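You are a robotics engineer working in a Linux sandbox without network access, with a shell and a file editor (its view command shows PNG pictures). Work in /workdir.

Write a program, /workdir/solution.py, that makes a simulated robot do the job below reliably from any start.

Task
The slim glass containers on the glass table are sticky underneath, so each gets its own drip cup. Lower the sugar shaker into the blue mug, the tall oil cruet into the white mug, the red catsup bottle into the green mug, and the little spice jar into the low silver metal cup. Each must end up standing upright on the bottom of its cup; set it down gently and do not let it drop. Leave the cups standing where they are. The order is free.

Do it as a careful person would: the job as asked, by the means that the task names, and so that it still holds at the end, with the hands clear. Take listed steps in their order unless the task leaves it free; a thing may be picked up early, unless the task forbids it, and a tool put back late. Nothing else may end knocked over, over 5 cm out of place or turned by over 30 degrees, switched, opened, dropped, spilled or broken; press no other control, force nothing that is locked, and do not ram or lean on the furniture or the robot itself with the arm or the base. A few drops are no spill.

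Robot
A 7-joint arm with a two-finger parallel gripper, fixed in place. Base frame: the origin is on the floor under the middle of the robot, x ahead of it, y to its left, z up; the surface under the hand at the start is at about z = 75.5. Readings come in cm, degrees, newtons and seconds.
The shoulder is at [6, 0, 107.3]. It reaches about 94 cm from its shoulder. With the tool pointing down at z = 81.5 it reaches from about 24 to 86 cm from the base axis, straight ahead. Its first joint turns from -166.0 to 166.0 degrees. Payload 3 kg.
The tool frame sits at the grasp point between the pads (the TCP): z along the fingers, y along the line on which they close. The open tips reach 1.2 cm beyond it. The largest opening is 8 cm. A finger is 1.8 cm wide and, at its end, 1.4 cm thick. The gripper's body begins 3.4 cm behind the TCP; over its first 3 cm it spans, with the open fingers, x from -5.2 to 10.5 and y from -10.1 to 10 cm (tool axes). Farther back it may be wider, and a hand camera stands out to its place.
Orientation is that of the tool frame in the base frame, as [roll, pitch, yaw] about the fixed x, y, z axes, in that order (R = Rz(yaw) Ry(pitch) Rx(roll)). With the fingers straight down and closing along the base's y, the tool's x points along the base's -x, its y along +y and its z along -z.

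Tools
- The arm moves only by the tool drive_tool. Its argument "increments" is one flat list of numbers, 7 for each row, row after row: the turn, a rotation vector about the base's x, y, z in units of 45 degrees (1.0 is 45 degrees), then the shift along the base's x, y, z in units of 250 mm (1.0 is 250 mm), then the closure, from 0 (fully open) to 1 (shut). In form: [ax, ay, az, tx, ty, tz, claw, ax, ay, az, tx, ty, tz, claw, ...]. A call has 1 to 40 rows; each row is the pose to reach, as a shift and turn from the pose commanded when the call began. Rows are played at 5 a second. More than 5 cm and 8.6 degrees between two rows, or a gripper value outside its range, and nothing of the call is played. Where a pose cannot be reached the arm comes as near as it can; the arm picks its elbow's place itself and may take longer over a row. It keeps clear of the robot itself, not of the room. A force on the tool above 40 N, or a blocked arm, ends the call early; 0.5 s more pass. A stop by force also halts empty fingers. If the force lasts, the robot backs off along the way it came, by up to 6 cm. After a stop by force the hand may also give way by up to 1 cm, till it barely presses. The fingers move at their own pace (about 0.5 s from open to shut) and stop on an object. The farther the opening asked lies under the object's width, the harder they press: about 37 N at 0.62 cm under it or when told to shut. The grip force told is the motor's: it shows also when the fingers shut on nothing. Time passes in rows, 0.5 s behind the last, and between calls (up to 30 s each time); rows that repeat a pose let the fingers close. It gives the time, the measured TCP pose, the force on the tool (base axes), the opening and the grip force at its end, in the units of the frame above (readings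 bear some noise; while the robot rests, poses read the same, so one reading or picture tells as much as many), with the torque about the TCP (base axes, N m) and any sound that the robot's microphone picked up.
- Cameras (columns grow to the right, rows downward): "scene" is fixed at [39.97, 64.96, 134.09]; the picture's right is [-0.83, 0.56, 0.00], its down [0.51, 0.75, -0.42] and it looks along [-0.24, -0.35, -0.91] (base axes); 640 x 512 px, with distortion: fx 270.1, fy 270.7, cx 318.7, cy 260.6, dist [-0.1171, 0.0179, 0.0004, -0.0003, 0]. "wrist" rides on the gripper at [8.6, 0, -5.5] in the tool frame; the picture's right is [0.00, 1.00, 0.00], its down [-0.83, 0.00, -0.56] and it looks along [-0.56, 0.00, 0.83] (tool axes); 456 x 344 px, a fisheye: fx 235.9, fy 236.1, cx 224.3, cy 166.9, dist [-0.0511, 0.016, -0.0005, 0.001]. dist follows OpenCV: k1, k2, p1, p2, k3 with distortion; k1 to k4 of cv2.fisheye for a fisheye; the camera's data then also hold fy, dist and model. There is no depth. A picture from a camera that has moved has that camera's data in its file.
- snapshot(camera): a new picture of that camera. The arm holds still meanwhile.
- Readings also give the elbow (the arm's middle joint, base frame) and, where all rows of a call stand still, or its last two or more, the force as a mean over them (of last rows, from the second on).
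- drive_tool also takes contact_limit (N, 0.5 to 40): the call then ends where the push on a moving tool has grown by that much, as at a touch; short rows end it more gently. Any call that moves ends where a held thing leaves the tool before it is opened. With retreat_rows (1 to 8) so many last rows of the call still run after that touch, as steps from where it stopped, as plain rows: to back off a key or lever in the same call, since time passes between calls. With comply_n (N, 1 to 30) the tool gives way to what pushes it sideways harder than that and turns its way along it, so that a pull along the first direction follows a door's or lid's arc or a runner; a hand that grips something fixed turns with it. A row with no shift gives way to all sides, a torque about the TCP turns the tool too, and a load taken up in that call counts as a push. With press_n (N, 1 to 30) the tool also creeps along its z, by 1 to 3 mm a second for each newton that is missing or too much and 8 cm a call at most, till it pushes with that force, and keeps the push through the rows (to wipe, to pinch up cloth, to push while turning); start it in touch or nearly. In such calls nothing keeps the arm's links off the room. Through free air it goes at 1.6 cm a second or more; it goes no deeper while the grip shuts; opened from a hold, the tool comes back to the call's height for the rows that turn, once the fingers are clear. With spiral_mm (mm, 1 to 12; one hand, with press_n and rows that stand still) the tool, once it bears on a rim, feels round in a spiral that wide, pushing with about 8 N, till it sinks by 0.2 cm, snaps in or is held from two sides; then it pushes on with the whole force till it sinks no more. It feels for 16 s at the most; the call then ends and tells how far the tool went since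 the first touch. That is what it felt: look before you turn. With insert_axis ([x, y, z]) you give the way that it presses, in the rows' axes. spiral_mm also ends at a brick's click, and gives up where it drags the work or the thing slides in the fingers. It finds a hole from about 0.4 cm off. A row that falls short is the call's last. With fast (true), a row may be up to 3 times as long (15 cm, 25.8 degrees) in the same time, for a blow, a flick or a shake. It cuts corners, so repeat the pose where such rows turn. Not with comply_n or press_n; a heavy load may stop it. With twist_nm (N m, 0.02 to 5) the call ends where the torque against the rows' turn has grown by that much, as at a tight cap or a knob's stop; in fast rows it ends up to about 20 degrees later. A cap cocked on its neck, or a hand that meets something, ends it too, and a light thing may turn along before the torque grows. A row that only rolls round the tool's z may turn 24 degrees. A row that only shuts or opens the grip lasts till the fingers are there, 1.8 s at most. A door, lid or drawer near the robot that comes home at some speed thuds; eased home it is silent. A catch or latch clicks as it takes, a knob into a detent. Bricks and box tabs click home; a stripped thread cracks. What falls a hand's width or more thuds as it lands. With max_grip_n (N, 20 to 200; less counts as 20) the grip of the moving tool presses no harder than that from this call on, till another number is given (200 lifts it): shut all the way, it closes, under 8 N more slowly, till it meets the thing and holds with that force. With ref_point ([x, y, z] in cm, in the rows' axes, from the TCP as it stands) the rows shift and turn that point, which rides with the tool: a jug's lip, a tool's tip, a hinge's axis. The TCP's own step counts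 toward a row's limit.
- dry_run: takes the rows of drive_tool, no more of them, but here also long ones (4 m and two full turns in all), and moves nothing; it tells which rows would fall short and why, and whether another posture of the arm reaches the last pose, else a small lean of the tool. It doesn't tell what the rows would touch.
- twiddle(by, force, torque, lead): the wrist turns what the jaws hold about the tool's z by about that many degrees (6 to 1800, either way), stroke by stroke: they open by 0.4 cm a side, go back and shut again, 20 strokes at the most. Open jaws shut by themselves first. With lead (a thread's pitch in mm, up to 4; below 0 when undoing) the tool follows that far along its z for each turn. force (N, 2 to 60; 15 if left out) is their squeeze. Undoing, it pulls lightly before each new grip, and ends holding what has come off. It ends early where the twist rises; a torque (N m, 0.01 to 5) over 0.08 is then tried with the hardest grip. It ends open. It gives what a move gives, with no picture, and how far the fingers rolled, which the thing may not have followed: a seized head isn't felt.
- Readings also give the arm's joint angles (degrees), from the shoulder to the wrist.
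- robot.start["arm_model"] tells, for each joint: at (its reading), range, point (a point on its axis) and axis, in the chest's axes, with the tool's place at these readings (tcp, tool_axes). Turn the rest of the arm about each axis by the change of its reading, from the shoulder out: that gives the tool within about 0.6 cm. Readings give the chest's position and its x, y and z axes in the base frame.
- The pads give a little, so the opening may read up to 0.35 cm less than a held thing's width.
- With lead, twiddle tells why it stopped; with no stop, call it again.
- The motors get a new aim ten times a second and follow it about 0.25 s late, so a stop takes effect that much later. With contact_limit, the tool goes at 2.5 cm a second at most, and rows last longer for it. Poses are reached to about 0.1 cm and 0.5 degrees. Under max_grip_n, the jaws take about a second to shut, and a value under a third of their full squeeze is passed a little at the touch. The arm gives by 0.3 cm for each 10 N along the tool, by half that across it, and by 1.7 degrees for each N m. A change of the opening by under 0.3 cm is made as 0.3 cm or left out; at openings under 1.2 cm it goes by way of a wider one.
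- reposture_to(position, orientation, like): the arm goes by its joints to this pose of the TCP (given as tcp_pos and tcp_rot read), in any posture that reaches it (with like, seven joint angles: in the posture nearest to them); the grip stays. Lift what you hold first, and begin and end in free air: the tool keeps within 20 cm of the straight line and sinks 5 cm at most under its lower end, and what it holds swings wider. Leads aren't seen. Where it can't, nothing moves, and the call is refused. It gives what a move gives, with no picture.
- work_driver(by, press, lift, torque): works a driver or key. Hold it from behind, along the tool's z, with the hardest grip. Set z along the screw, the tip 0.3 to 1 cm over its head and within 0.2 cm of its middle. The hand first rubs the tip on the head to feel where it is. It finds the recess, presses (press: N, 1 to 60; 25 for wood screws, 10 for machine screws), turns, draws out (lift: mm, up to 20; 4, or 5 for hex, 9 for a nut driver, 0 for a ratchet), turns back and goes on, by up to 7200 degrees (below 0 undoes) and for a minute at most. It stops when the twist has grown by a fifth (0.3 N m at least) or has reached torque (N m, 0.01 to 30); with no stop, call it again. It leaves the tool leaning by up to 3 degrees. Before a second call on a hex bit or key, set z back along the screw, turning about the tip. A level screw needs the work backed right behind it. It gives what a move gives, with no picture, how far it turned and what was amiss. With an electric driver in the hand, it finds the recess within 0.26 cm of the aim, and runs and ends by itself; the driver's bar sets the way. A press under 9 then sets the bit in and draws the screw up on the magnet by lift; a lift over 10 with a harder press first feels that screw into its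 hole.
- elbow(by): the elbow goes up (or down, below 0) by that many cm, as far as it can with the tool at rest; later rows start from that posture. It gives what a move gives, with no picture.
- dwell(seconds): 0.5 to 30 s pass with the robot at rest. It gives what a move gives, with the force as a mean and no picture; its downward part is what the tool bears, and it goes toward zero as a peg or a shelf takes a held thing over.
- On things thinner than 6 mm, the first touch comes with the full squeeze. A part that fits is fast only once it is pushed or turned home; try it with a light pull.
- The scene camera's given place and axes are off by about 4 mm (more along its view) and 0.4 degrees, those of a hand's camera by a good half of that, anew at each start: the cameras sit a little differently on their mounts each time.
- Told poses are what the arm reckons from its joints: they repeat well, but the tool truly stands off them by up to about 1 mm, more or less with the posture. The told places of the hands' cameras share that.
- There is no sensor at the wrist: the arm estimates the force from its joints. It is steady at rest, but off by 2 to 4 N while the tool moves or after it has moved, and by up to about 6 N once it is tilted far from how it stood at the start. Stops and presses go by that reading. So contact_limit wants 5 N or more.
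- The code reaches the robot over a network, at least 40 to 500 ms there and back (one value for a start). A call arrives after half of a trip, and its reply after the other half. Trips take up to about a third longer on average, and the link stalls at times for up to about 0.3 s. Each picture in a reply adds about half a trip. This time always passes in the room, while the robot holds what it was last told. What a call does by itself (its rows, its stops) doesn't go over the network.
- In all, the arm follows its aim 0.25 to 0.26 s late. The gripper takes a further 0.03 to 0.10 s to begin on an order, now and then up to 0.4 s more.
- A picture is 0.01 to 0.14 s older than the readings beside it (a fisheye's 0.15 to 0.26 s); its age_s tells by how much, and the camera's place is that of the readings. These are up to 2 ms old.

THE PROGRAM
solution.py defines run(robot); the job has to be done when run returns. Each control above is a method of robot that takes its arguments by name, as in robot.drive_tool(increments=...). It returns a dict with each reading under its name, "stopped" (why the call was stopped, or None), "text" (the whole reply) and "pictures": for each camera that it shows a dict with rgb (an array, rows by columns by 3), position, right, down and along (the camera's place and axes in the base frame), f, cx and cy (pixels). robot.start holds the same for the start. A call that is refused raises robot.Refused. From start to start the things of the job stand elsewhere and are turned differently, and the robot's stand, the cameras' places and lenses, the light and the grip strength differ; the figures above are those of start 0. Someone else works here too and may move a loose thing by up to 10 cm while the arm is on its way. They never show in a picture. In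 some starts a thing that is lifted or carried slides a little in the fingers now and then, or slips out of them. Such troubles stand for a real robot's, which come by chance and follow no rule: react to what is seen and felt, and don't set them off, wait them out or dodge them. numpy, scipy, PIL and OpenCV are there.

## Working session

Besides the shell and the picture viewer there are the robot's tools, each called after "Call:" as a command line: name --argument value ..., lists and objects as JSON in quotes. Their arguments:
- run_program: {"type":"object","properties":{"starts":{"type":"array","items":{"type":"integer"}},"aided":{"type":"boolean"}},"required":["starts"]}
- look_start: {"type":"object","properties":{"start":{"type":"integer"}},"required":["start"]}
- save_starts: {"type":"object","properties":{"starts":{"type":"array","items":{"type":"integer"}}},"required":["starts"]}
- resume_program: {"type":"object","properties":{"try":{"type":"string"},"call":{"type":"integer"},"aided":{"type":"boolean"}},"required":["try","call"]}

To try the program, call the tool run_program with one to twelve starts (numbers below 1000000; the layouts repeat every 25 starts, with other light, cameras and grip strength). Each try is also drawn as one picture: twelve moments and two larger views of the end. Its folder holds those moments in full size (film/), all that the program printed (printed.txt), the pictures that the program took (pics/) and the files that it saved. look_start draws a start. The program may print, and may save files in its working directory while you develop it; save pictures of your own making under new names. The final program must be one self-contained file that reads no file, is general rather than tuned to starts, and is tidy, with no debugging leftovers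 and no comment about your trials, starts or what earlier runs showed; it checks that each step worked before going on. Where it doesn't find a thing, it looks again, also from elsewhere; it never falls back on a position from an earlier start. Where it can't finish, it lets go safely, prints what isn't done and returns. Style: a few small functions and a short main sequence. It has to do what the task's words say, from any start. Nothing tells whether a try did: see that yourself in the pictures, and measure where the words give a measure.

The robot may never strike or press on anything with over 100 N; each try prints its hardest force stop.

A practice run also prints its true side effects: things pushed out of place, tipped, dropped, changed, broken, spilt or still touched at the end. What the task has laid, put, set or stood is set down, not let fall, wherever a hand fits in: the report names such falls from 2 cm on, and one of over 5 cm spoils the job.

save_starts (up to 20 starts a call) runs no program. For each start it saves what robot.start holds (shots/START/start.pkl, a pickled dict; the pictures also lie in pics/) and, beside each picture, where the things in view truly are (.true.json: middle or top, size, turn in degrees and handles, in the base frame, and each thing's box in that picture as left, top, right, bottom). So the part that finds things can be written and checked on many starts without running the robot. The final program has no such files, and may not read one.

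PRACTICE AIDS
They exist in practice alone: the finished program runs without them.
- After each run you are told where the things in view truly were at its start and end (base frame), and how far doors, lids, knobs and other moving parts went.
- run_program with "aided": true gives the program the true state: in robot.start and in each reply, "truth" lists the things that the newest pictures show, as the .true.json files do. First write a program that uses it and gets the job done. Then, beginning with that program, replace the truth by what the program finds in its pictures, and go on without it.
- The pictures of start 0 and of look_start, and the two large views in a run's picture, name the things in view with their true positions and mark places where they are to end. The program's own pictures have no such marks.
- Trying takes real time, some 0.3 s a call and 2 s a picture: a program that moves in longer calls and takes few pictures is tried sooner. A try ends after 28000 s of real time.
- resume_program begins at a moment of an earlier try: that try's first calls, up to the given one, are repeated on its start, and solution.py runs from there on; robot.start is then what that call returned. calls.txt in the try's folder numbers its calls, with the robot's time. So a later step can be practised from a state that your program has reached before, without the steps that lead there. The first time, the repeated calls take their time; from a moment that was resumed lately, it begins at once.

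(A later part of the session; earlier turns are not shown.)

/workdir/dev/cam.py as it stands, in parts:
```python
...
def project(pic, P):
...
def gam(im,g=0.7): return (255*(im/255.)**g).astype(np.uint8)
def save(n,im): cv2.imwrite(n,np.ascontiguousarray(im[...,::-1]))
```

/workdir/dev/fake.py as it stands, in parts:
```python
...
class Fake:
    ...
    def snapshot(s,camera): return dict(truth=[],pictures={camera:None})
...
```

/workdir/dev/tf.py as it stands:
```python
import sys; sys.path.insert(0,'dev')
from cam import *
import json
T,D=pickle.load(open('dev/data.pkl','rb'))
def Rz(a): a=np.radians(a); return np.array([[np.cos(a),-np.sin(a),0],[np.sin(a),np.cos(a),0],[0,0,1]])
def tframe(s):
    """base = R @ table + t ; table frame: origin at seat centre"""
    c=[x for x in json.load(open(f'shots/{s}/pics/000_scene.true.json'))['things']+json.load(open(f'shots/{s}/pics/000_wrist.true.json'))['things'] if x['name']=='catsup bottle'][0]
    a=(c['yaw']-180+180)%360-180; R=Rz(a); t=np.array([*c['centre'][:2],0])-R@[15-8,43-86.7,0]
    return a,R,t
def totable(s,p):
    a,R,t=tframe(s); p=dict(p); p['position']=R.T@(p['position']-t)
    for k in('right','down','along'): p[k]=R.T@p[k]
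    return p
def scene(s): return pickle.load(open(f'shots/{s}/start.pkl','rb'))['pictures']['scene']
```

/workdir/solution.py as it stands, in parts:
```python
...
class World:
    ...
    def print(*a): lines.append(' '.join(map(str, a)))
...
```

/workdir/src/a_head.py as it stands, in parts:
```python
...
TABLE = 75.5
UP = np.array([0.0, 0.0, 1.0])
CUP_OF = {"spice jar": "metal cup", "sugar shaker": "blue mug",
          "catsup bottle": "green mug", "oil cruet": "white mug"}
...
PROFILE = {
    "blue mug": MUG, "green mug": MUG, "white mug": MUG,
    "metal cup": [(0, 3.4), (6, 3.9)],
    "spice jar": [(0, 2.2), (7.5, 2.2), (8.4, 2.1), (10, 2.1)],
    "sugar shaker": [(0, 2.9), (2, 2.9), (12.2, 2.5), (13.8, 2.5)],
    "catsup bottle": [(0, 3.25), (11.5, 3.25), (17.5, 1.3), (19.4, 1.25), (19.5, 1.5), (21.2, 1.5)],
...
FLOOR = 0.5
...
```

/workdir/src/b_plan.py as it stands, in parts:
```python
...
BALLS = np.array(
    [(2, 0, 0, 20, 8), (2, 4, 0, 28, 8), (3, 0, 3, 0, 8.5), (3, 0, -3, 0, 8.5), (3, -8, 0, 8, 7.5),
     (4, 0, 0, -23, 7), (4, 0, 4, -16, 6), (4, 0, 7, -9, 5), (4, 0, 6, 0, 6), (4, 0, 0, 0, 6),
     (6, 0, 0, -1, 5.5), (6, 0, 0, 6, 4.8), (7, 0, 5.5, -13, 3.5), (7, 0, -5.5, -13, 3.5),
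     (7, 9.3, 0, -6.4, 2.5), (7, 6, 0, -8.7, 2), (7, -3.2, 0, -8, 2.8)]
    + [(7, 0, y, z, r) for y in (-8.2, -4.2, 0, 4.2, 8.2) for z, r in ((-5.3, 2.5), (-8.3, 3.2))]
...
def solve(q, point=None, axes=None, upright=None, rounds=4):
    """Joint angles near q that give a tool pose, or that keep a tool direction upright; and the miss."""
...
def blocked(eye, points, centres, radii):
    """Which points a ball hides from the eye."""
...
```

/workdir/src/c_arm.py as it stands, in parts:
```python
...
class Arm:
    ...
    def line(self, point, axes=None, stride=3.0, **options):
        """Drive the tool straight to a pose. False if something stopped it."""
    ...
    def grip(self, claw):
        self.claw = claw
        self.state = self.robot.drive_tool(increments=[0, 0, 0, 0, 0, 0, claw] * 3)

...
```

View /workdir/dev/o.png

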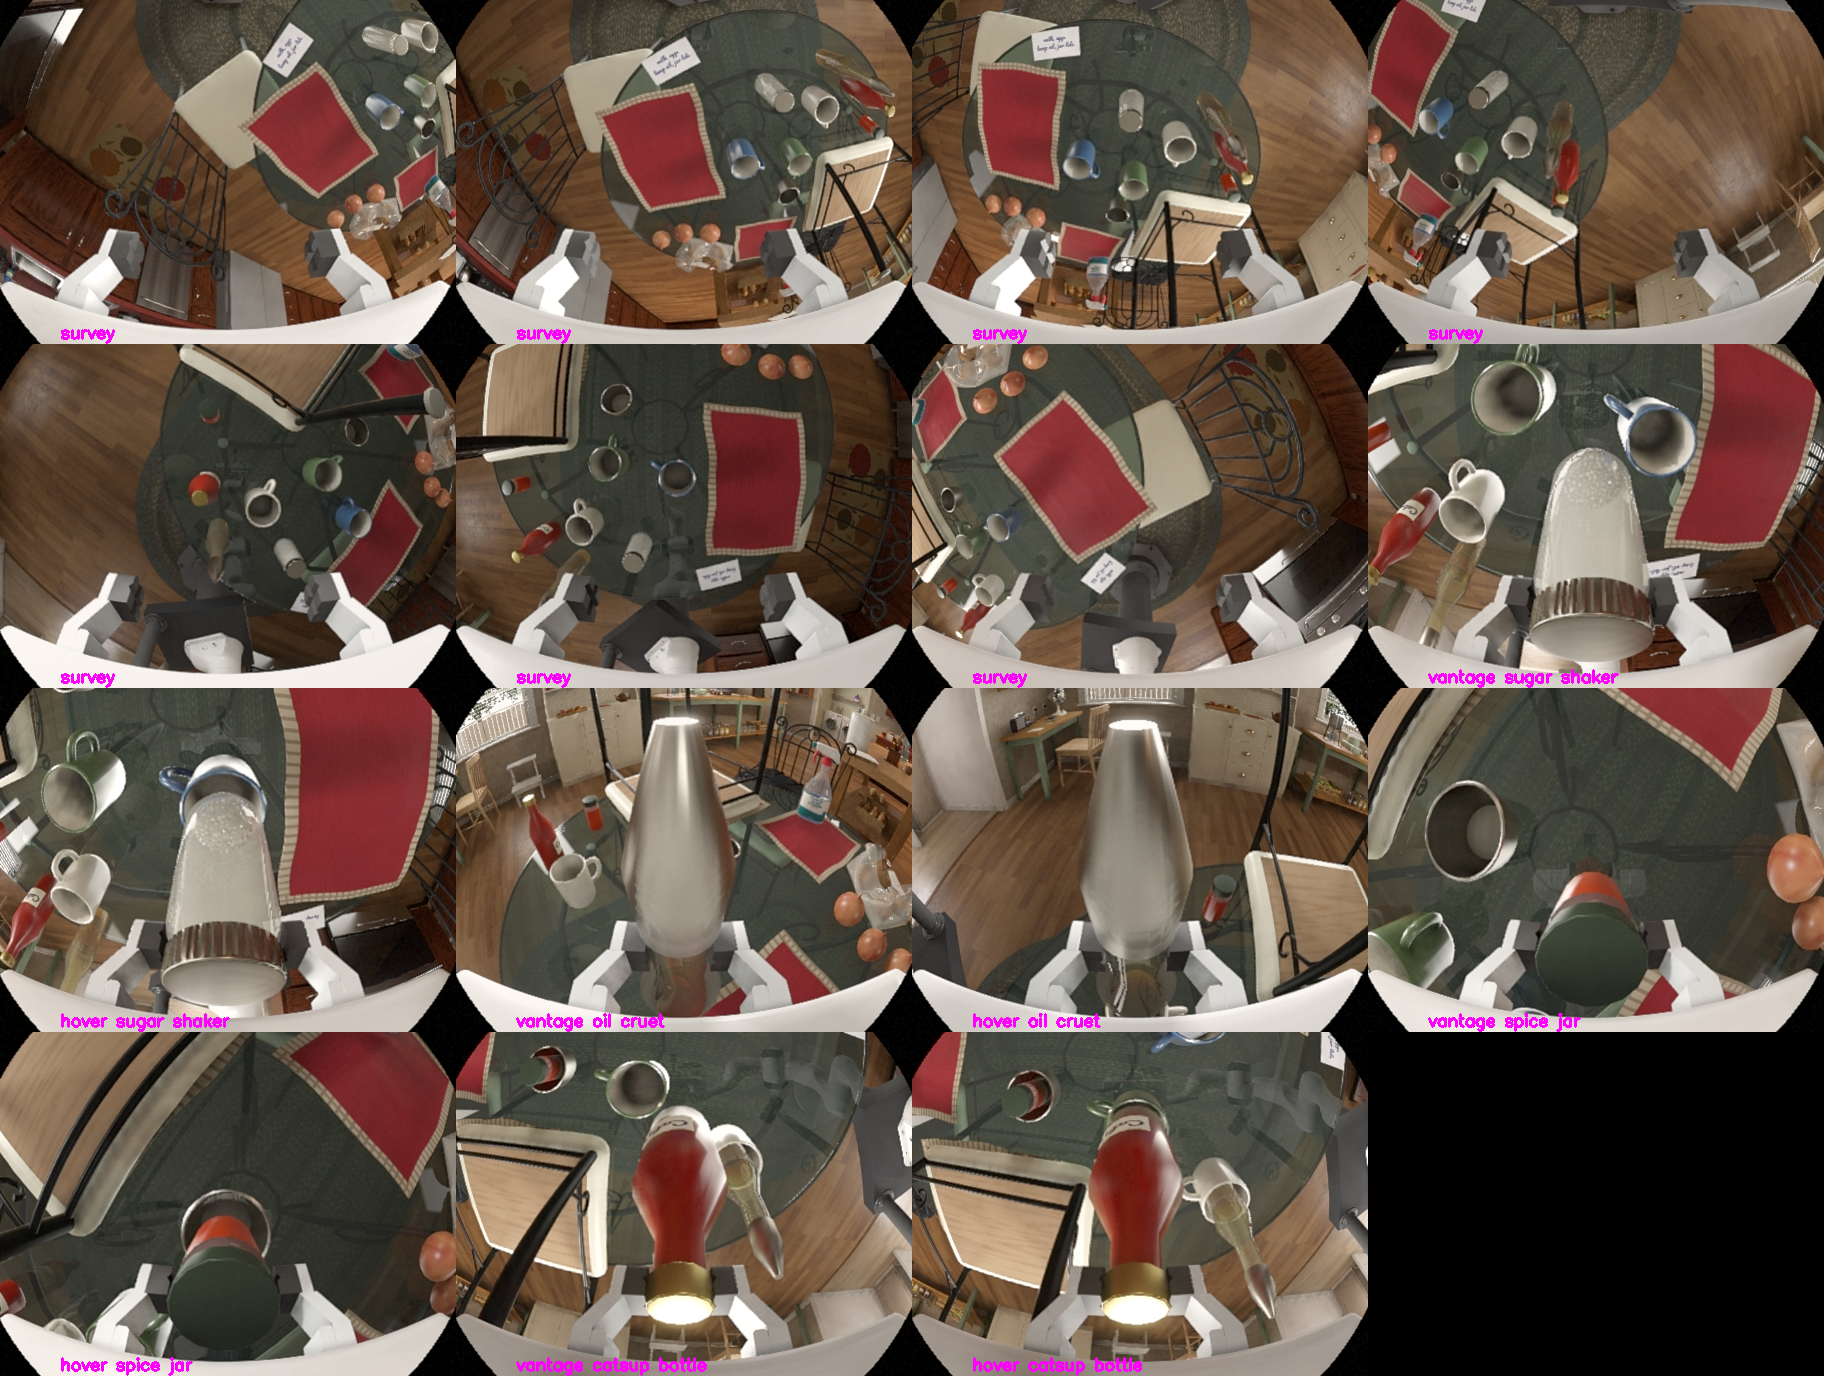

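```bash
cd /workdir; for d in $(ls -d runs/014_* | sort -V); do awk '/^== catsup/{f=1} /^== (spice|oil|sugar)/{f=0} f&&/^ down/{printf "%s ", substr($0,1,95); getline; print $0}' $d/log.txt; done; grep -n "" runs/014_start3/calls.txt | sed -n 40,62p | tr '\n' ';'; grep -A16 "== catsup" runs/014_start3/log.txt | cut -c1-150
python - <<'E'
import sys,pickle; sys.path.insert(0,'dev')
from cam import *
ims=[]
for s in (4,5,8,11):
  L=pickle.load(open(f'runs/014_start{s}/log.pkl','rb'))
  for l in L:
    if l['tag'] in('vantage catsup bottle','vantage sugar shaker'):
        c=l['places']['green mug' if 'cat' in l['tag'] else 'blue mug']; u,v=project(l['pic'],[*c,81]).astype(int)
        im=cv2.getRectSubPix(gam(l['pic']['rgb'],.5),(120,120),(int(u),int(v))); ims.append(cv2.resize(im,None,fx=3,fy=3,interpolation=cv2.INTER_CUBIC))
save('dev/o.png',np.vstack([np.hstack(ims[:4]),np.hstack(ims[4:])]))
E
```

```text
 down [ 0.03 -0.    0.39] t 198.2 p [45.07, 61.89, 96.69] f [-1.4, 1.5, -7.0] o 2.64 g 37.2 sto      d [-0.01 -0.06] slid 0.10 tilt 1
 down [0.01 0.07 0.54] t 229.8 p [42.36, 43.69, 96.86] f [0.6, 0.2, -5.8] o 2.77 g 24.2 stopped      d [-0.06  0.11] slid 0.06 tilt 0
 down [-0.06 -0.09  0.33] t 149.4 p [61.43, 20.71, 96.57] f [-1.4, -0.6, -4.3] o 2.77 g 23.0 st      d [-0.03 -0.01] slid -0.03 tilt 0
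 down [ 0.06 -0.06  0.5 ] t 73.6 p [25.65, 65.0, 96.71] f [2.4, 0.2, -5.0] o 2.77 g 41.0 stoppe      d [0.15 0.03] slid -0.00 tilt 0
 down [ 0.06 -0.05  0.42] t 74.6 p [38.63, 62.95, 96.71] f [1.7, -0.1, -4.5] o 2.63 g 22.7 stop      d [ 0.07 -0.05] slid 0.01 tilt 0
 down [ 0.08 -0.09  0.51] t 213.5 p [21.12, 63.26, 96.8] f [1.0, -0.3, -5.4] o 2.66 g 34.0 stop      d [0.08 0.14] slid 0.00 tilt 0
 down [0.   0.06 0.47] t 175.9 p [69.84, 48.98, 96.75] f [0.0, 0.8, -1.6] o 2.78 g 39.4 stopped      d [ 0.09 -0.01] slid -0.04 tilt 0
 down [0.02 0.02 0.45] t 76.8 p [42.9, 48.84, 96.65] f [-2.1, 1.9, -5.9] o 2.74 g 30.3 stopped       d [0.01 0.05] slid 0.04 tilt 0
 down [ 0.02 -0.08  0.58] t 68.0 p [25.69, 65.03, 96.81] f [1.7, 1.5, -9.2] o 2.77 g 31.1 stopp      d [ 0.11 -0.  ] slid 0.10 tilt 0
 down [-0.23 -0.08  0.39] t 161.1 p [19.0, 54.74, 96.65] f [0.4, 1.2, -3.6] o 2.59 g 28.4 stopp      d [0.2  0.06] slid 0.05 tilt 1
 down [-0.02 -0.05  0.53] t 106.2 p [64.89, 53.99, 96.76] f [-2.4, -1.4, -2.1] o 2.76 g 37.8 st      d [-0.03 -0.05] slid 0.00 tilt 0
40:40 61.1 s dwell;41:41 61.4 s snapshot;42:42 62.7 s reposture_to;43:43 63.0 s snapshot;44:44 64.7 s drive_tool;45:45 65.7 s drive_tool;46:46 67.9 s drive_tool;47:47 71.5 s drive_tool;48:48 73.6 s drive_tool;49:49 73.8 s snapshot;50:50 75.8 s drive_tool;51:51 77.8 s drive_tool;52:52 78.0 s snapshot;53:53 82.6 s reposture_to;54:54 84.1 s reposture_to;55:55 85.9 s reposture_to;56:56 88.0 s reposture_to;57:57 90.1 s reposture_to;58:58 91.3 s dwell;59:59 91.6 s snapshot;60:60 92.9 s drive_tool;61:61 94.2 s dwell;62:62 94.5 s snapshot;== catsup bottle lean 45 gap 3.9
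DBG route short 0.0 len 126 t 34.2
 at t 53.1 p [19.73, 48.13, 95.67] f [1.7, 1.3, 1.3] o 7.99 g 0.1 
 grip t 55.3 p [19.72, 48.12, 95.71] f [2.4, 0.4, 1.0] o 2.77 g 41.2 
 lift t 57.5 p [19.78, 48.15, 107.69] f [1.4, 0.2, -7.2] o 2.77 g 41.3  d [ 0.11 -0.04] slid -0.02 tilt 0
DBG view seen 1.00 dist 38 dq 8
DBG route short 1.0 len 26 t 57.5
 vant t 61.1 p [15.9, 65.4, 112.0] f [1.5, -0.4, -7.0] o 2.77 g 40.8  d [0.1  0.02] slid -0.01 tilt 0
DBG route short 0.0 len 9 t 61.1
 hover t 62.7 p [25.77, 64.94, 107.75] f [1.9, 0.0, -5.4] o 2.77 g 41.4  d [0.13 0.09] slid 0.04 tilt 0
 down [ 0.06 -0.06  0.5 ] t 73.6 p [25.65, 65.0, 96.71] f [2.4, 0.2, -5.0] o 2.77 g 41.0 stopped in row 7: the force on the tool changed by as much as
     d [0.15 0.03] slid -0.00 tilt 0
 placed [0.  0.1] 0 [76.5, 97.7] None
== oil cruet lean 80 gap 3.6
DBG route short 0.0 len 195 t 77.8
 at t 96.4 p [36.97, 45.68, 95.33] f [2.8, -1.2, -0.2] o 7.97 g 0.1 
 grip t 98.4 p [36.98, 45.68, 95.38] f [3.5, -1.2, -1.0] o 2.74 g 41.3 
```

View /workdir/dev/o.png

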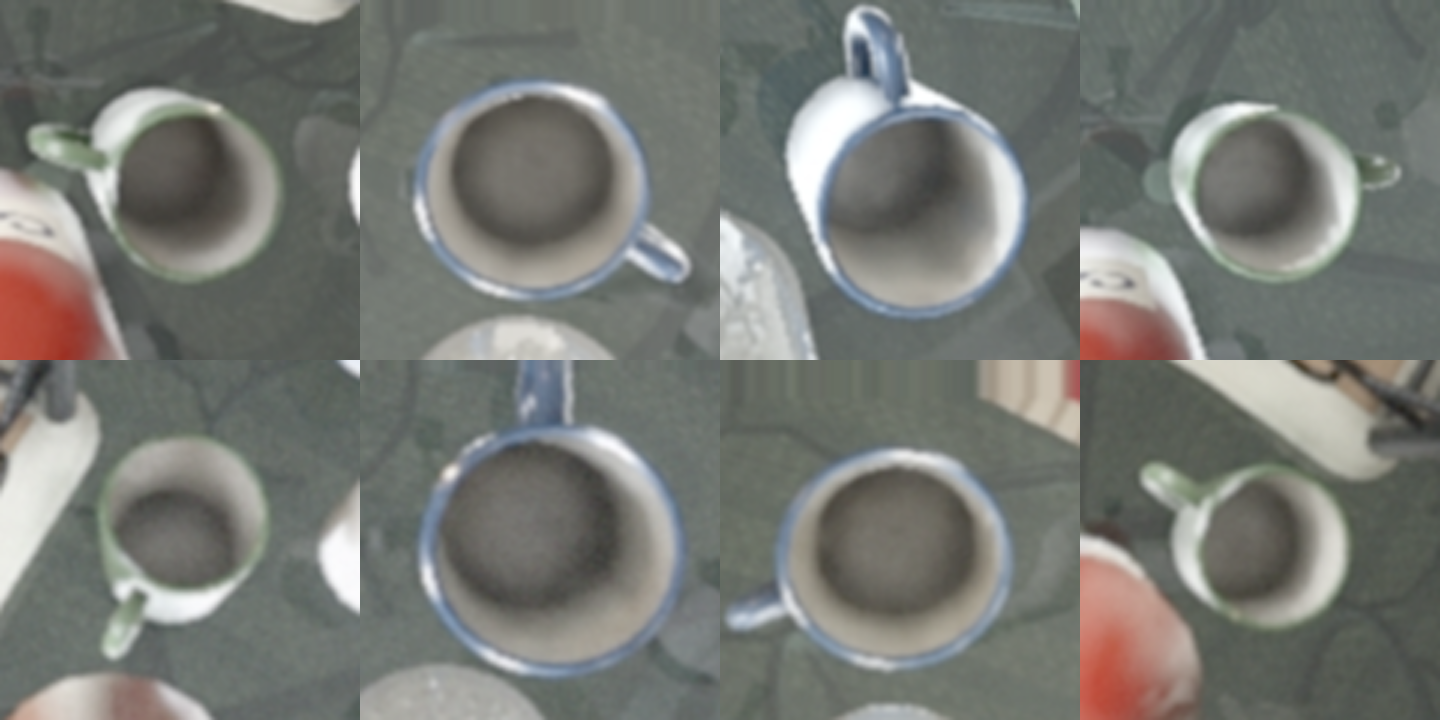

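```bash
cd /workdir; cat > src/x_ins.py <<'E'

np.set_printoptions(precision=2, suppress=True, linewidth=200)
def run(robot):
    arm = Arm(robot); arm.claw = 1.0
    def truth():
        T = robot.snapshot(camera='wrist')['truth']
        return [(t['name'][:4], t.get('centre', t.get('top')), t.get('tilt'), t.get('foot_top_z')) for t in T if 'catsup' in t['name'] or ('mug' in t['name'] and 'centre' in t and t['centre'][0] < 28)]
    for n in (10, 15, 22):
        arm.line(arm.point - 1.2 * UP, stride=0.1, contact_limit=n)
        print(n, arm.point, arm.state['ft_force'], bool(arm.state['stopped']), truth())
    arm.grip(0); arm.line(arm.point - 6 * arm.axes[:, 2]); print(truth())
E
cat src/a_head.py src/b_plan.py src/c_arm.py src/x_ins.py > solution.py
```

```text
(no output)
```

Call:
resume_program --try "014_start3" --call 48 --aided true

```text
start 3: the program ran to its end; ended at 87 s after 9 calls; force stops 0; side effects: none; picture: runs/015_start3/film.png
truly, at the start (base frame, cm): sugar shaker middle [45.8, 40.5, 82.2], turned 31.0 degrees; spice jar middle [14.4, 61.8, 80.5], turned 87.0 degrees; grounds cup top [56.9, 60.8, 75.9], turned -2.0 degrees; oil cruet middle [37.0, 46.0, 86.5], turned -163.0 degrees; mug top [35.6, 57.4, 76.1], turned 87.0 degrees; catsup bottle middle [20.0, 48.0, 86.1], turned 180.0 degrees; mug top [26.0, 65.0, 76.1], turned 180.0 degrees; cruet stopper middle [37.0, 46.0, 100.8], turned -163.0 degrees; shaker cap middle [45.8, 40.5, 88.5], turned 31.0 degrees; mug middle [58.9, 44.1, 80.3], turned 5.0 degrees; mug middle [35.7, 58.9, 80.3], turned 87.0 degrees
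truly, at the end (base frame, cm): sugar shaker middle [45.8, 40.5, 82.2], turned 31.0 degrees; mug top [57.3, 44.0, 76.1], turned 5.0 degrees; spice jar middle [14.4, 61.8, 80.5], turned 87.0 degrees; grounds cup top [56.9, 60.8, 75.9], turned -2.0 degrees; oil cruet middle [37.0, 46.0, 86.5], turned -163.0 degrees; mug top [35.6, 57.4, 76.1], turned 87.0 degrees; catsup bottle middle [25.9, 65.1, 87.1], turned -156.0 degrees; mug middle [24.5, 65.1, 80.3], turned 180.0 degrees; cruet stopper middle [37.0, 46.0, 100.8], turned -163.0 degrees; mug middle [35.7, 58.9, 80.3], turned 87.0 degrees; shaker cap middle [45.8, 40.5, 88.5], turned 31.0 degrees; iron chair middle [8.3, 92.8, 73.0], turned -90.0 degrees; tin cup middle [56.9, 60.8, 78.5], turned -2.0 degrees; quilted mat middle [16.5, 97.4, 75.6], its own corners [[1.6, 119.8, 74.8], [0.2, 77.6, 75.6], [30.8, 75.6, 75.7], [32.1, 117.9, 75.8]], 100% lying open
10 [25.64 64.99 96.71] [2.2, 0.2, -4.6] True [('cats', [26.0, 65.1, 87.1], 0, [76.5, 97.7]), ('mug', [24.5, 65.0, 80.3], 0, [75.5, 85.0])]
15 [25.61 65.03 96.7 ] [2.1, -1.4, -1.9] True [('cats', [26.0, 65.1, 87.1], 0, [76.5, 97.7]), ('mug', [24.5, 65.0, 80.3], 0, [75.5, 85.0])]
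22 [25.6  65.04 96.7 ] [2.6, -1.3, -1.5] True [('cats', [25.9, 65.1, 87.1], 1, [76.4, 97.7]), ('mug', [24.5, 65.1, 80.3], 0, [75.5, 85.0])]
[('cats', [25.9, 65.1, 87.1], 1, [76.4, 97.7]), ('mug', [24.5, 65.1, 80.3], 0, [75.5, 85.0])]
```

```bash
cd /workdir; cat > src/d_see.py <<'E'


# ---------------------------------------------------------------- seeing

# Circles on each thing that show as edges: (height, radius).
RINGS = {name: [profile[0], profile[-1]] for name, profile in PROFILE.items()}
for cup in CUP_OF.values():
    RINGS[cup].append((PROFILE[cup][-1][0], 3.6))
RINGS["spice jar"].append((8.3, 2.1))
RINGS["sugar shaker"].append((12.2, 2.5))
RINGS["catsup bottle"].append((19.5, 1.5))


def sample(image, pixels):
    pixels = pixels.astype(np.float32).reshape(len(pixels), -1, 2)
    return cv2.remap(image, pixels, None, cv2.INTER_LINEAR)


class View:
    """A wrist picture, prepared for comparing with models."""

    def __init__(self, picture, hand):
        self.picture, self.eye = picture, np.array(picture["position"], float)
        self.axes = np.array([picture["right"], picture["down"], picture["along"]], float).T
        self.colour = np.log(cv2.GaussianBlur(picture["rgb"].astype(np.float32), (0, 0), 0.7) + 25)
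        mask = np.zeros(self.colour.shape[:2], np.float32)
        cv2.circle(mask, (round(picture["cx"]), round(picture["cy"])), round(1.06 * picture["f"]), 1, -1)
        mask[:2] = mask[-2:] = mask[:, :2] = mask[:, -2:] = 0
        for ball in hand:
            size = picture["f"] * np.arcsin(min(ball[3] / np.linalg.norm(ball[:3] - self.eye), 1))
            cv2.circle(mask, self.project(ball[:3]).astype(int).tolist(), round(size), 0, -1)
        gx, gy = (cv2.Scharr(self.colour, -1, *order) / 32 for order in ((1, 0), (0, 1)))
        xx, yy, xy = (gx * gx).mean(-1), (gy * gy).mean(-1), (gx * gy).mean(-1)
        # An edge's direction as a doubled angle, of length near 1 where the edge is clear.
        self.edges = np.dstack([(xx - yy) / (xx + yy + 0.03 ** 2), 2 * xy / (xx + yy + 0.03 ** 2), np.ones_like(xx)]) * mask[..., None]
        self.soft_edges = cv2.GaussianBlur(self.edges, (0, 0), 1.0)

    def project(self, points, error=np.zeros(6)):
        """Pixels of points; error is the turn and shift by which the camera sits off its told place."""
        local = (points - self.eye - self.axes @ error[3:]) @ (self.axes @ Rotation.from_rotvec(error[:3], degrees=True).as_matrix())
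        aside = np.hypot(local[..., 0], local[..., 1]) + 1e-9
        angle = np.arctan2(aside, local[..., 2])
        scale = angle * np.polyval([*self.picture["dist"][::-1], 1], np.minimum(angle, 1.6) ** 2) / aside
        return local[..., :2] * scale[..., None] * [self.picture["f"], self.picture["fy"]] + [self.picture["cx"], self.picture["cy"]]


def outline(name, eyes, count=20):
    """The edges of a thing as seen from eyes in its own frame: points, steps along the edges, visibility."""
    heights, radii = np.array(PROFILE[name]).T
    distance, level = np.hypot(eyes[:, :1], eyes[:, 1:2]) + 1e-3, eyes[:, 2:]
    cuts = np.linspace(0, heights[-1], count * 3 // 4)
    h, dh, dr = (cuts[1:] + cuts[:-1]) / 2, np.diff(cuts), np.diff(np.interp(cuts, heights, radii))
    r = np.interp(h, heights, radii)
    cos = (r + dr / dh * (level - h)) / distance
    around = np.arange(count) * 2 * np.pi / count
    parts = [(h, r, side * np.arccos(np.clip(cos, -1, 1)), dh, dr, 0, abs(cos) < 1) for side in (-1, 1)]
    parts += [(*ring, around + 0 * level, 0, 0, around[1] * ring[1], True) for ring in RINGS[name]]
    h, r, angle, dh, dr, arc, shown = map(np.hstack, zip(*(np.broadcast_arrays(*part) for part in parts)))
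    angle = angle + np.arctan2(eyes[:, 1:2], eyes[:, :1])
    cos, sin = np.cos(angle), np.sin(angle)
    points = np.stack([r * cos, r * sin, h], -1)
    steps = np.stack([dr * cos - arc * sin, dr * sin + arc * cos, dh], -1)
    for cut in cuts[1:]:
        part = ((cut - h) / (level - h))[..., None]
        passing = np.linalg.norm(points[..., :2] + part * (eyes[:, None, :2] - points[..., :2]), axis=-1)
        shown &= (part[..., 0] < 0.005) | (passing > np.interp(cut, heights, radii) - 0.06)
    return points, steps, shown


def agreement(view, edges, points, steps, shown, error=np.zeros(6)):
    """For each outline: the length in pixels along which the picture has such edges, and the length in view."""
    pixels = view.project(points, error)
    du, dv = np.moveaxis(view.project(points + 0.1 * steps, error) - pixels, -1, 0) * 10
    length = np.hypot(du, dv) + 1e-6
    cos, sin, clear = np.moveaxis(sample(edges, pixels), -1, 0)
    return np.array([((cos * (dv * dv - du * du) - sin * 2 * du * dv) / length * shown).sum(-1), (length * clear * shown).sum(-1)])
E
cat > dev/vd.py <<'E'
import sys,time,pickle,glob,os; sys.path.insert(0,'dev')
from tf import T,D,tframe,save,gam
exec(open('src/a_head.py').read()+open('src/b_plan.py').read()+open('src/d_see.py').read())
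np.set_printoptions(precision=2,suppress=True,linewidth=200)
NM=dict(shaker='sugar shaker',jar='spice jar',cruet='oil cruet',catsup='catsup bottle',tin='metal cup',blue='blue mug',white='white mug',green='green mug')
def truth(s): return {NM[k]:np.array(v) for k,v in T[s%25].items() if k in NM}
def hand_of(l):
    b=BALLS[(BALLS[:,0]==7)&(BALLS[:,3]>-6)].copy(); f=b[:,3]>-3; b[f,2]-=np.sign(b[f,2])*(8-l['opening'])/2
    return np.c_[b[:,1:4]@l['axes'].T+l['point'],b[:,4]]
def load(d): return pickle.load(open(d+'/log.pkl','rb'))
RUNS=sorted(glob.glob('runs/014_*'),key=lambda d:int(d.split('start')[1]))
def sn(d): return int(d.split('start')[1])
E
cat > dev/v2.py <<'E'
import sys; sys.path.insert(0,'dev')
from vd import *
def draw(v,items,z=3,err=np.zeros(6)):
    im=cv2.resize(gam(v.picture['rgb']),None,fx=z,fy=z,interpolation=cv2.INTER_CUBIC); m=cv2.resize(v.edges[...,2],None,fx=z,fy=z)
    im[m<.5]=im[m<.5]*[.7,.7,1]
    for n,foot,R in items:
        P,S,W=outline(n,((v.eye-foot)@R)[None],48)
        for u in v.project(P[W]@R.T+foot,err): cv2.circle(im,((u+.5)*z-.5).round().astype(int).tolist(),1,(255,0,255),-1)
    return im
if __name__=='__main__':
  L=load('runs/014_start5'); ims=[]
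  for l in L:
    if l['tag'].startswith('near') :
        v=View(l['pic'],hand_of(l)); ims.append(draw(v,[(n,np.r_[p,TABLE],np.eye(3)) for n,p in l['places'].items()],2))
  save('dev/o.png',np.vstack([np.hstack(ims[:2]),np.hstack(ims[2:])]))
E
python dev/v2.py
```

```text
(no output)
```

View /workdir/dev/o.png

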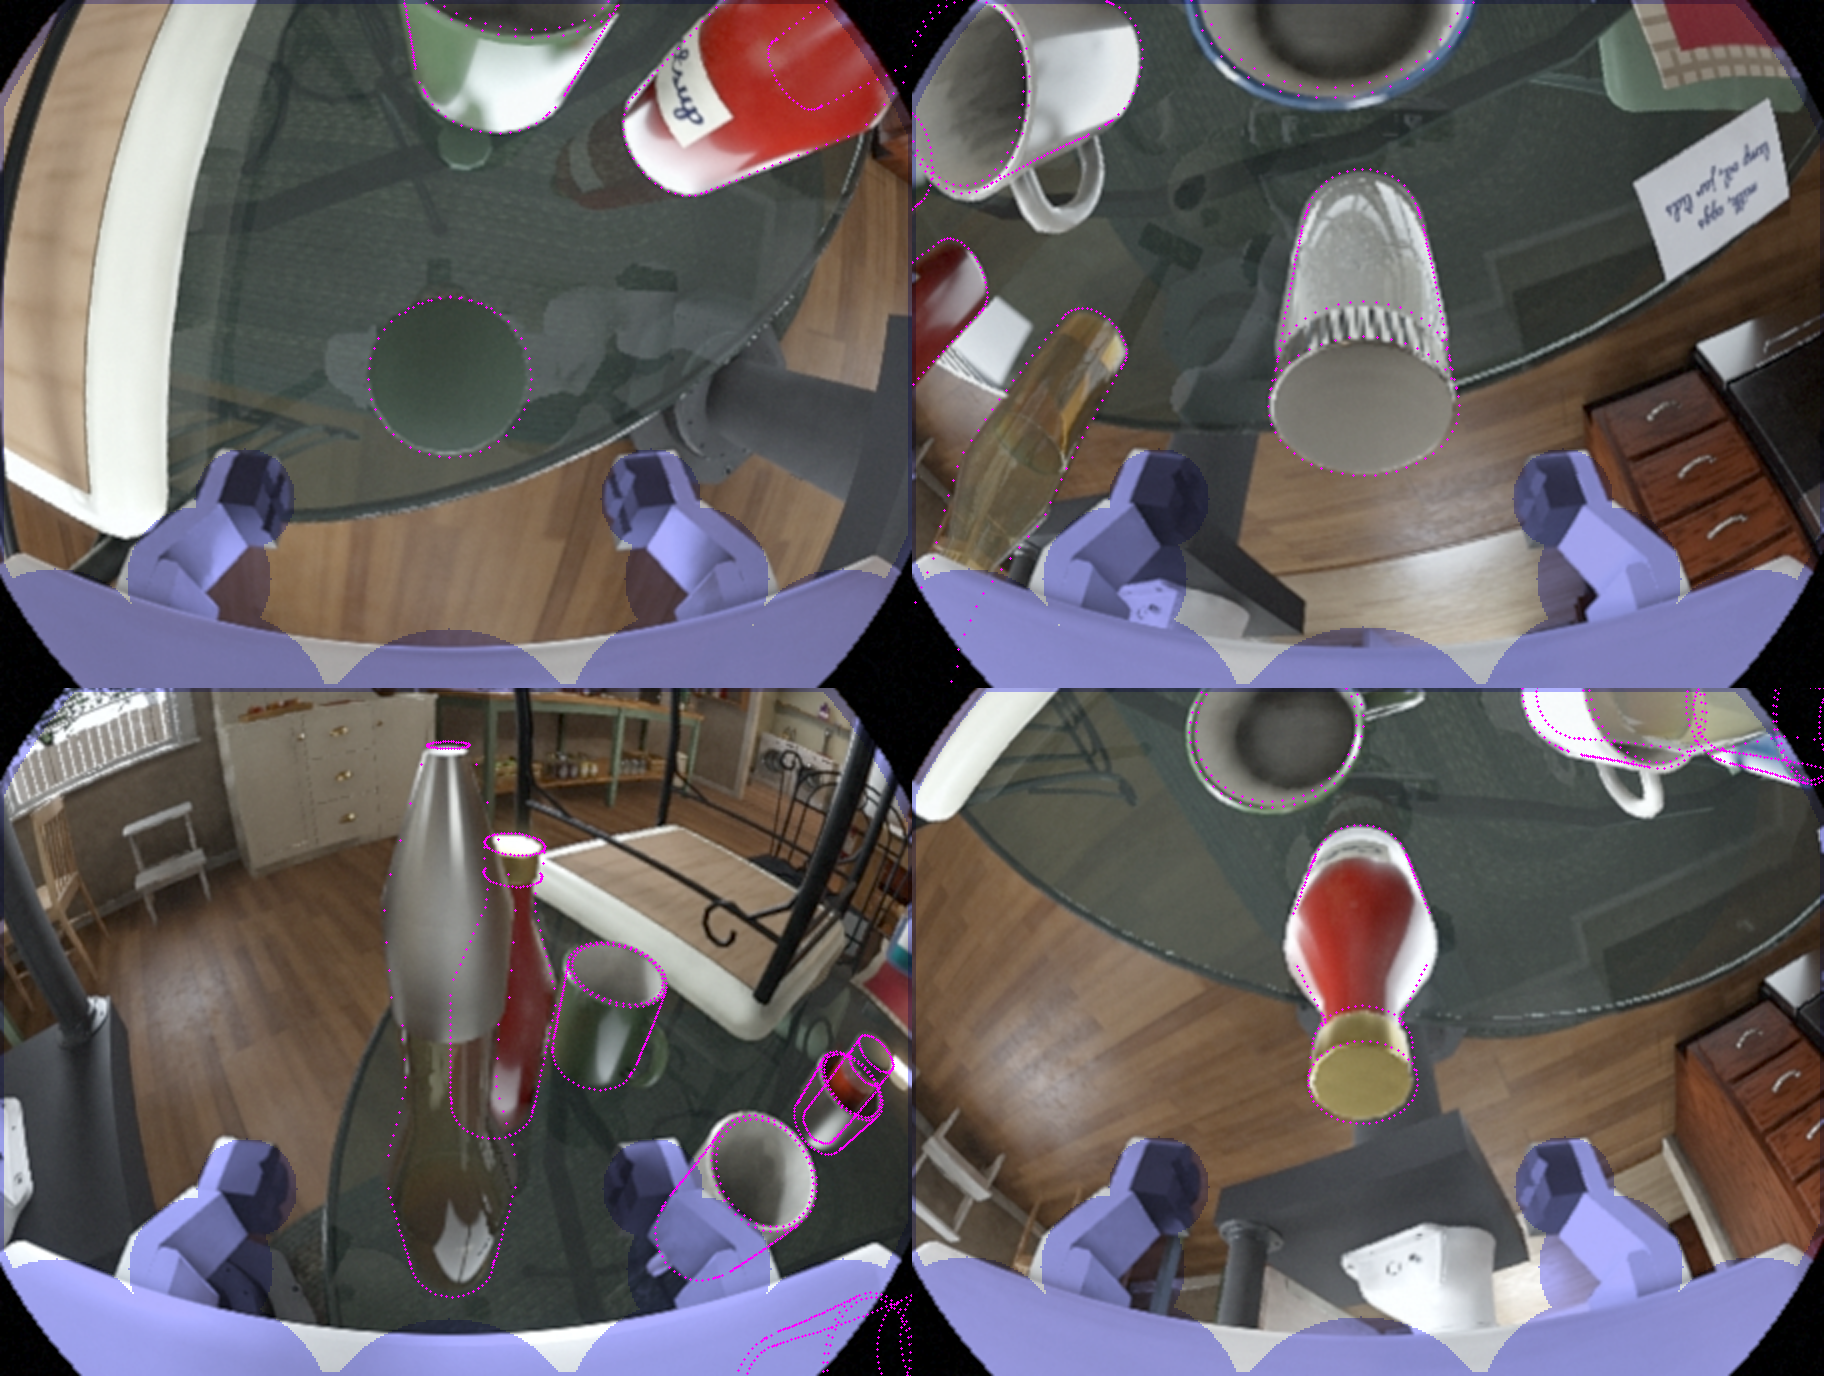

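```bash
cd /workdir; cat > dev/v3.py <<'E'
import sys; sys.path.insert(0,'dev')
from vd import *
from v2 import draw
OFF=np.arange(-6,6.1,.5)
def column(name, foot, R=np.eye(3)):
    heights, radii = np.array(PROFILE[name]).T
    return np.array([(*(foot+h*R[:,2]), np.interp(h, heights, radii)) for h in np.arange(1, heights[-1] - 0.5, 1.5)])
def marks(view,name,foot,R,err,others=None,count=40):
    P,S,W=outline(name,((view.eye-foot)@R)[None],count); P,S=P[W],S[W]
    Pw=P@R.T+foot; uv=view.project(Pw,err); t=(view.project(Pw+.1*S@R.T,err)-uv)*10; L=np.linalg.norm(t,axis=1); n=t[:,::-1]*[1,-1]/(L[:,None]+1e-9)
    ok=sample(view.edges,uv[None])[0,:,2]>.99
    if others is not None and len(others): ok&=~blocked(view.eye,Pw,others[:,:3],others[:,3])
    if ok.sum()<5: return None
    P,uv,n,L=P[ok],uv[ok],n[ok],L[ok]
    c=sample(view.gray,uv[:,None]+OFF[:,None]*n[:,None]); g=np.linalg.norm(c[:,2:]-c[:,:-2],axis=-1)
    a,b,c=g[:,:-2],g[:,1:-1],g[:,2:]; pk=(b>a)&(b>=c)
    return P,uv,n,np.minimum(L,4),OFF[2:-2]+.25*(c-a)/np.where(pk,2*b-a-c,1)*pk,pk*b*b/(b*b+EPS**2)
EPS=.35
def prep(l):
    v=View(l['pic'],hand_of(l)); v.gray=np.sqrt(cv2.GaussianBlur(l['pic']['rgb'].astype(np.float32),(0,0),.7)+10); v.l=l; return v
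def fit(items,x,spread,x0=None,sig=(3,2,1.4,1,.8,.8),rounds=2,noise=3,ret=False):
    """items: (view,name,pose(x)->(foot,R), others, idx)"""
    x0=x.copy() if x0 is None else x0; info0=np.diag(1/spread**2) if spread.ndim==1 else spread
    for rd in range(rounds):
        Js,Ls,Os,Ss,keep=[],[],[],[],[]
        for it in items:
            v,name,pose,others,idx=it
            m=marks(v,name,*pose(x),x[:6],others)
            if m is None: continue
            P,uv,n,L,o,s=m; J=np.zeros((len(P),len(x)))
            for i in [*range(6),*idx]:
                y=x.copy(); y[i]+=.01; f,R=pose(y); J[:,i]=((v.project(P@R.T+f,y[:6])-uv)*n).sum(1)*100
            Js.append(J);Ls.append(L);Os.append(o);Ss.append(s); keep.append((it,m))
        J,L,o,s=map(np.concatenate,(Js,Ls,Os,Ss)); d=np.zeros(len(x))
        for sg in (sig if rd==0 else sig[2:]):
          for _ in range(2):
            w=s*np.exp(-.5*((o-(J@d)[:,None])/sg)**2); tot=w.sum(1); tgt=(w*o).sum(1)/(tot+1e-9); W=L*tot/(tot+.3)/noise**2
            info=(J.T*W)@J+info0; d=np.linalg.solve(info,(J.T*W)@tgt+info0@(x0-x))
        x=x+d
    return (x,info,keep) if ret else (x,info)
def standing(l,n):
    return np.r_[l['places'][n],TABLE+(FLOOR if n in CUP_OF and np.hypot(*(l['places'][n]-l['places'][CUP_OF[n]]))<2 else 0)]
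def items_true(v):
    l=v.l; names=[n for n in l['places'] if n!=l['held']]
    cols={n:column(n,standing(l,n)) for n in names}
    out=[]
    for n in names:
        if any(np.hypot(*(l['places'][n]-l['places'][m]))<2 for m in l['places'] if m!=n): continue
        out.append((v,n,lambda x,f=standing(l,n):(f,np.eye(3)),np.vstack([c for m,c in cols.items() if m!=n]),[]))
    return out
if __name__=='__main__':
  acc={}; E={}
  for d in RUNS:
    L=load(d); V=[prep(l) for l in L if l['tag'].split()[0] in('survey','back','near')]
    its=[i for v in V for i in items_true(v)]
    x,info,keep=fit(its,np.zeros(6),np.r_[[.25]*3,[.25]*3],rounds=3,ret=True); E[sn(d)]=x
    xs,_=fit([i for i in its if i[0].l['tag']=='survey'],np.zeros(6),np.r_[[.25]*3,[.25]*3],rounds=3)
    print(sn(d),x,xs-x,np.sqrt(np.diag(np.linalg.inv(info))))
    for (v,n,pose,_,_),(P,uv,nn,Ln,o,s) in keep:
        f=pose(x)[0]; rad=P*[1,1,0]/np.linalg.norm(P[:,:2],axis=1,keepdims=True)
        jr=((v.project(P+f+.01*rad,x[:6])-uv)*nn).sum(1)*100; jz=((v.project(P+f+.01*UP,x[:6])-uv)*nn).sum(1)*100
        acc.setdefault('mug' if 'mug' in n else n,[]).append(np.c_[P[:,2],np.hypot(P[:,0],P[:,1]),jr,jz,o,s])
  pickle.dump(E,open('dev/mount.pkl','wb'))
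  tiles=[]
  for n,A in acc.items():
    A=np.vstack(A); h,r,jr,jz=A[:,:4].T; o,s=np.split(A[:,4:],2,1); Z=36
    im=np.zeros((31*Z,int(5.5*Z*1.4)),np.float32); g=np.hypot(jr,jz); ok=g>7
    for k in range(o.shape[1]):
        m=ok&(s[:,k]>.2); rr=r[m]+o[m,k]*jr[m]/g[m]**2; hh=h[m]+o[m,k]*jz[m]/g[m]**2+np.random.uniform(-.15,.15,m.sum())*(abs(jz[m])<.3*g[m])
        np.add.at(im,(np.clip(((30-hh)*Z).astype(int),0,im.shape[0]-1),np.clip((rr*Z*1.5).astype(int),0,im.shape[1]-1)),s[m,k])
    im=cv2.GaussianBlur(im,(0,0),1.5); im/=cv2.dilate(im,np.ones((25,301)))+1e-3; im=cv2.cvtColor((im*255).astype(np.uint8),cv2.COLOR_GRAY2RGB)
    nm='blue mug' if n=='mug' else n
    cv2.polylines(im,[np.array([(rr*Z*1.5,(30-hh)*Z) for hh,rr in PROFILE[nm]]).round().astype(int)],False,(255,0,0),1)
    for hh,rr in RINGS[nm]: cv2.circle(im,(round(rr*Z*1.5),round((30-hh)*Z)),3,(0,255,0),-1)
    tiles.append(im)
  save('dev/o.png',np.hstack(tiles)); pickle.dump(acc,open('/tmp/acc.pkl','wb'))
E
time python dev/v3.py
```

```text
0 [-0.24 -0.11  0.01 -0.2   0.16  0.19] [ 0.02 -0.01 -0.02  0.08 -0.03  0.16] [0.02 0.02 0.02 0.01 0.01 0.01]
1 [-0.1  -0.06 -0.01 -0.12  0.04  0.06] [ 0.05 -0.02 -0.03  0.03  0.04  0.08] [0.02 0.02 0.02 0.01 0.01 0.01]
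2 [0.05 0.3  0.18 0.09 0.15 0.34] [ 0.08 -0.11 -0.09  0.26  0.01  0.24] [0.02 0.02 0.02 0.01 0.01 0.01]
3 [-0.4   0.23  0.19  0.17 -0.04  0.34] [ 0.22 -0.09  0.08  0.11  0.14  0.07] [0.02 0.02 0.02 0.01 0.01 0.01]
4 [ 0.08  0.3  -0.29  0.22  0.05  0.35] [-0.03  0.11  0.01 -0.13 -0.07  0.19] [0.02 0.02 0.02 0.01 0.01 0.02]
5 [-0.11 -0.06 -0.    0.06 -0.06 -0.18] [ 0.15 -0.04 -0.07  0.06  0.13  0.23] [0.02 0.02 0.02 0.01 0.01 0.01]
6 [ 0.13  0.04  0.28  0.05 -0.14  0.03] [ 0.03 -0.06 -0.09  0.11 -0.01  0.13] [0.02 0.02 0.02 0.01 0.01 0.01]
7 [-0.1   0.17 -0.14  0.14  0.13  0.03] [ 0.08 -0.05  0.05  0.05  0.05  0.12] [0.02 0.02 0.02 0.01 0.01 0.02]
8 [-0.23  0.26 -0.21  0.01  0.08  0.46] [-0.06 -0.07  0.1   0.04 -0.13 -0.01] [0.02 0.02 0.02 0.01 0.01 0.02]
9 [0.23 0.19 0.1  0.05 0.23 0.58] [-0.06  0.05 -0.03 -0.06 -0.16 -0.05] [0.02 0.02 0.02 0.01 0.01 0.01]
10 [-0.04  0.32  0.21 -0.13  0.05  0.27] [-0.09 -0.03 -0.06  0.1  -0.19  0.16] [0.02 0.02 0.02 0.01 0.01 0.01]
11 [ 0.06  0.19 -0.03  0.17 -0.15 -0.03] [ 0.03  0.04  0.03 -0.02 -0.01  0.12] [0.02 0.02 0.02 0.01 0.01 0.02]
real	0m23.657s
user	0m22.601s
sys	0m0.933s
```

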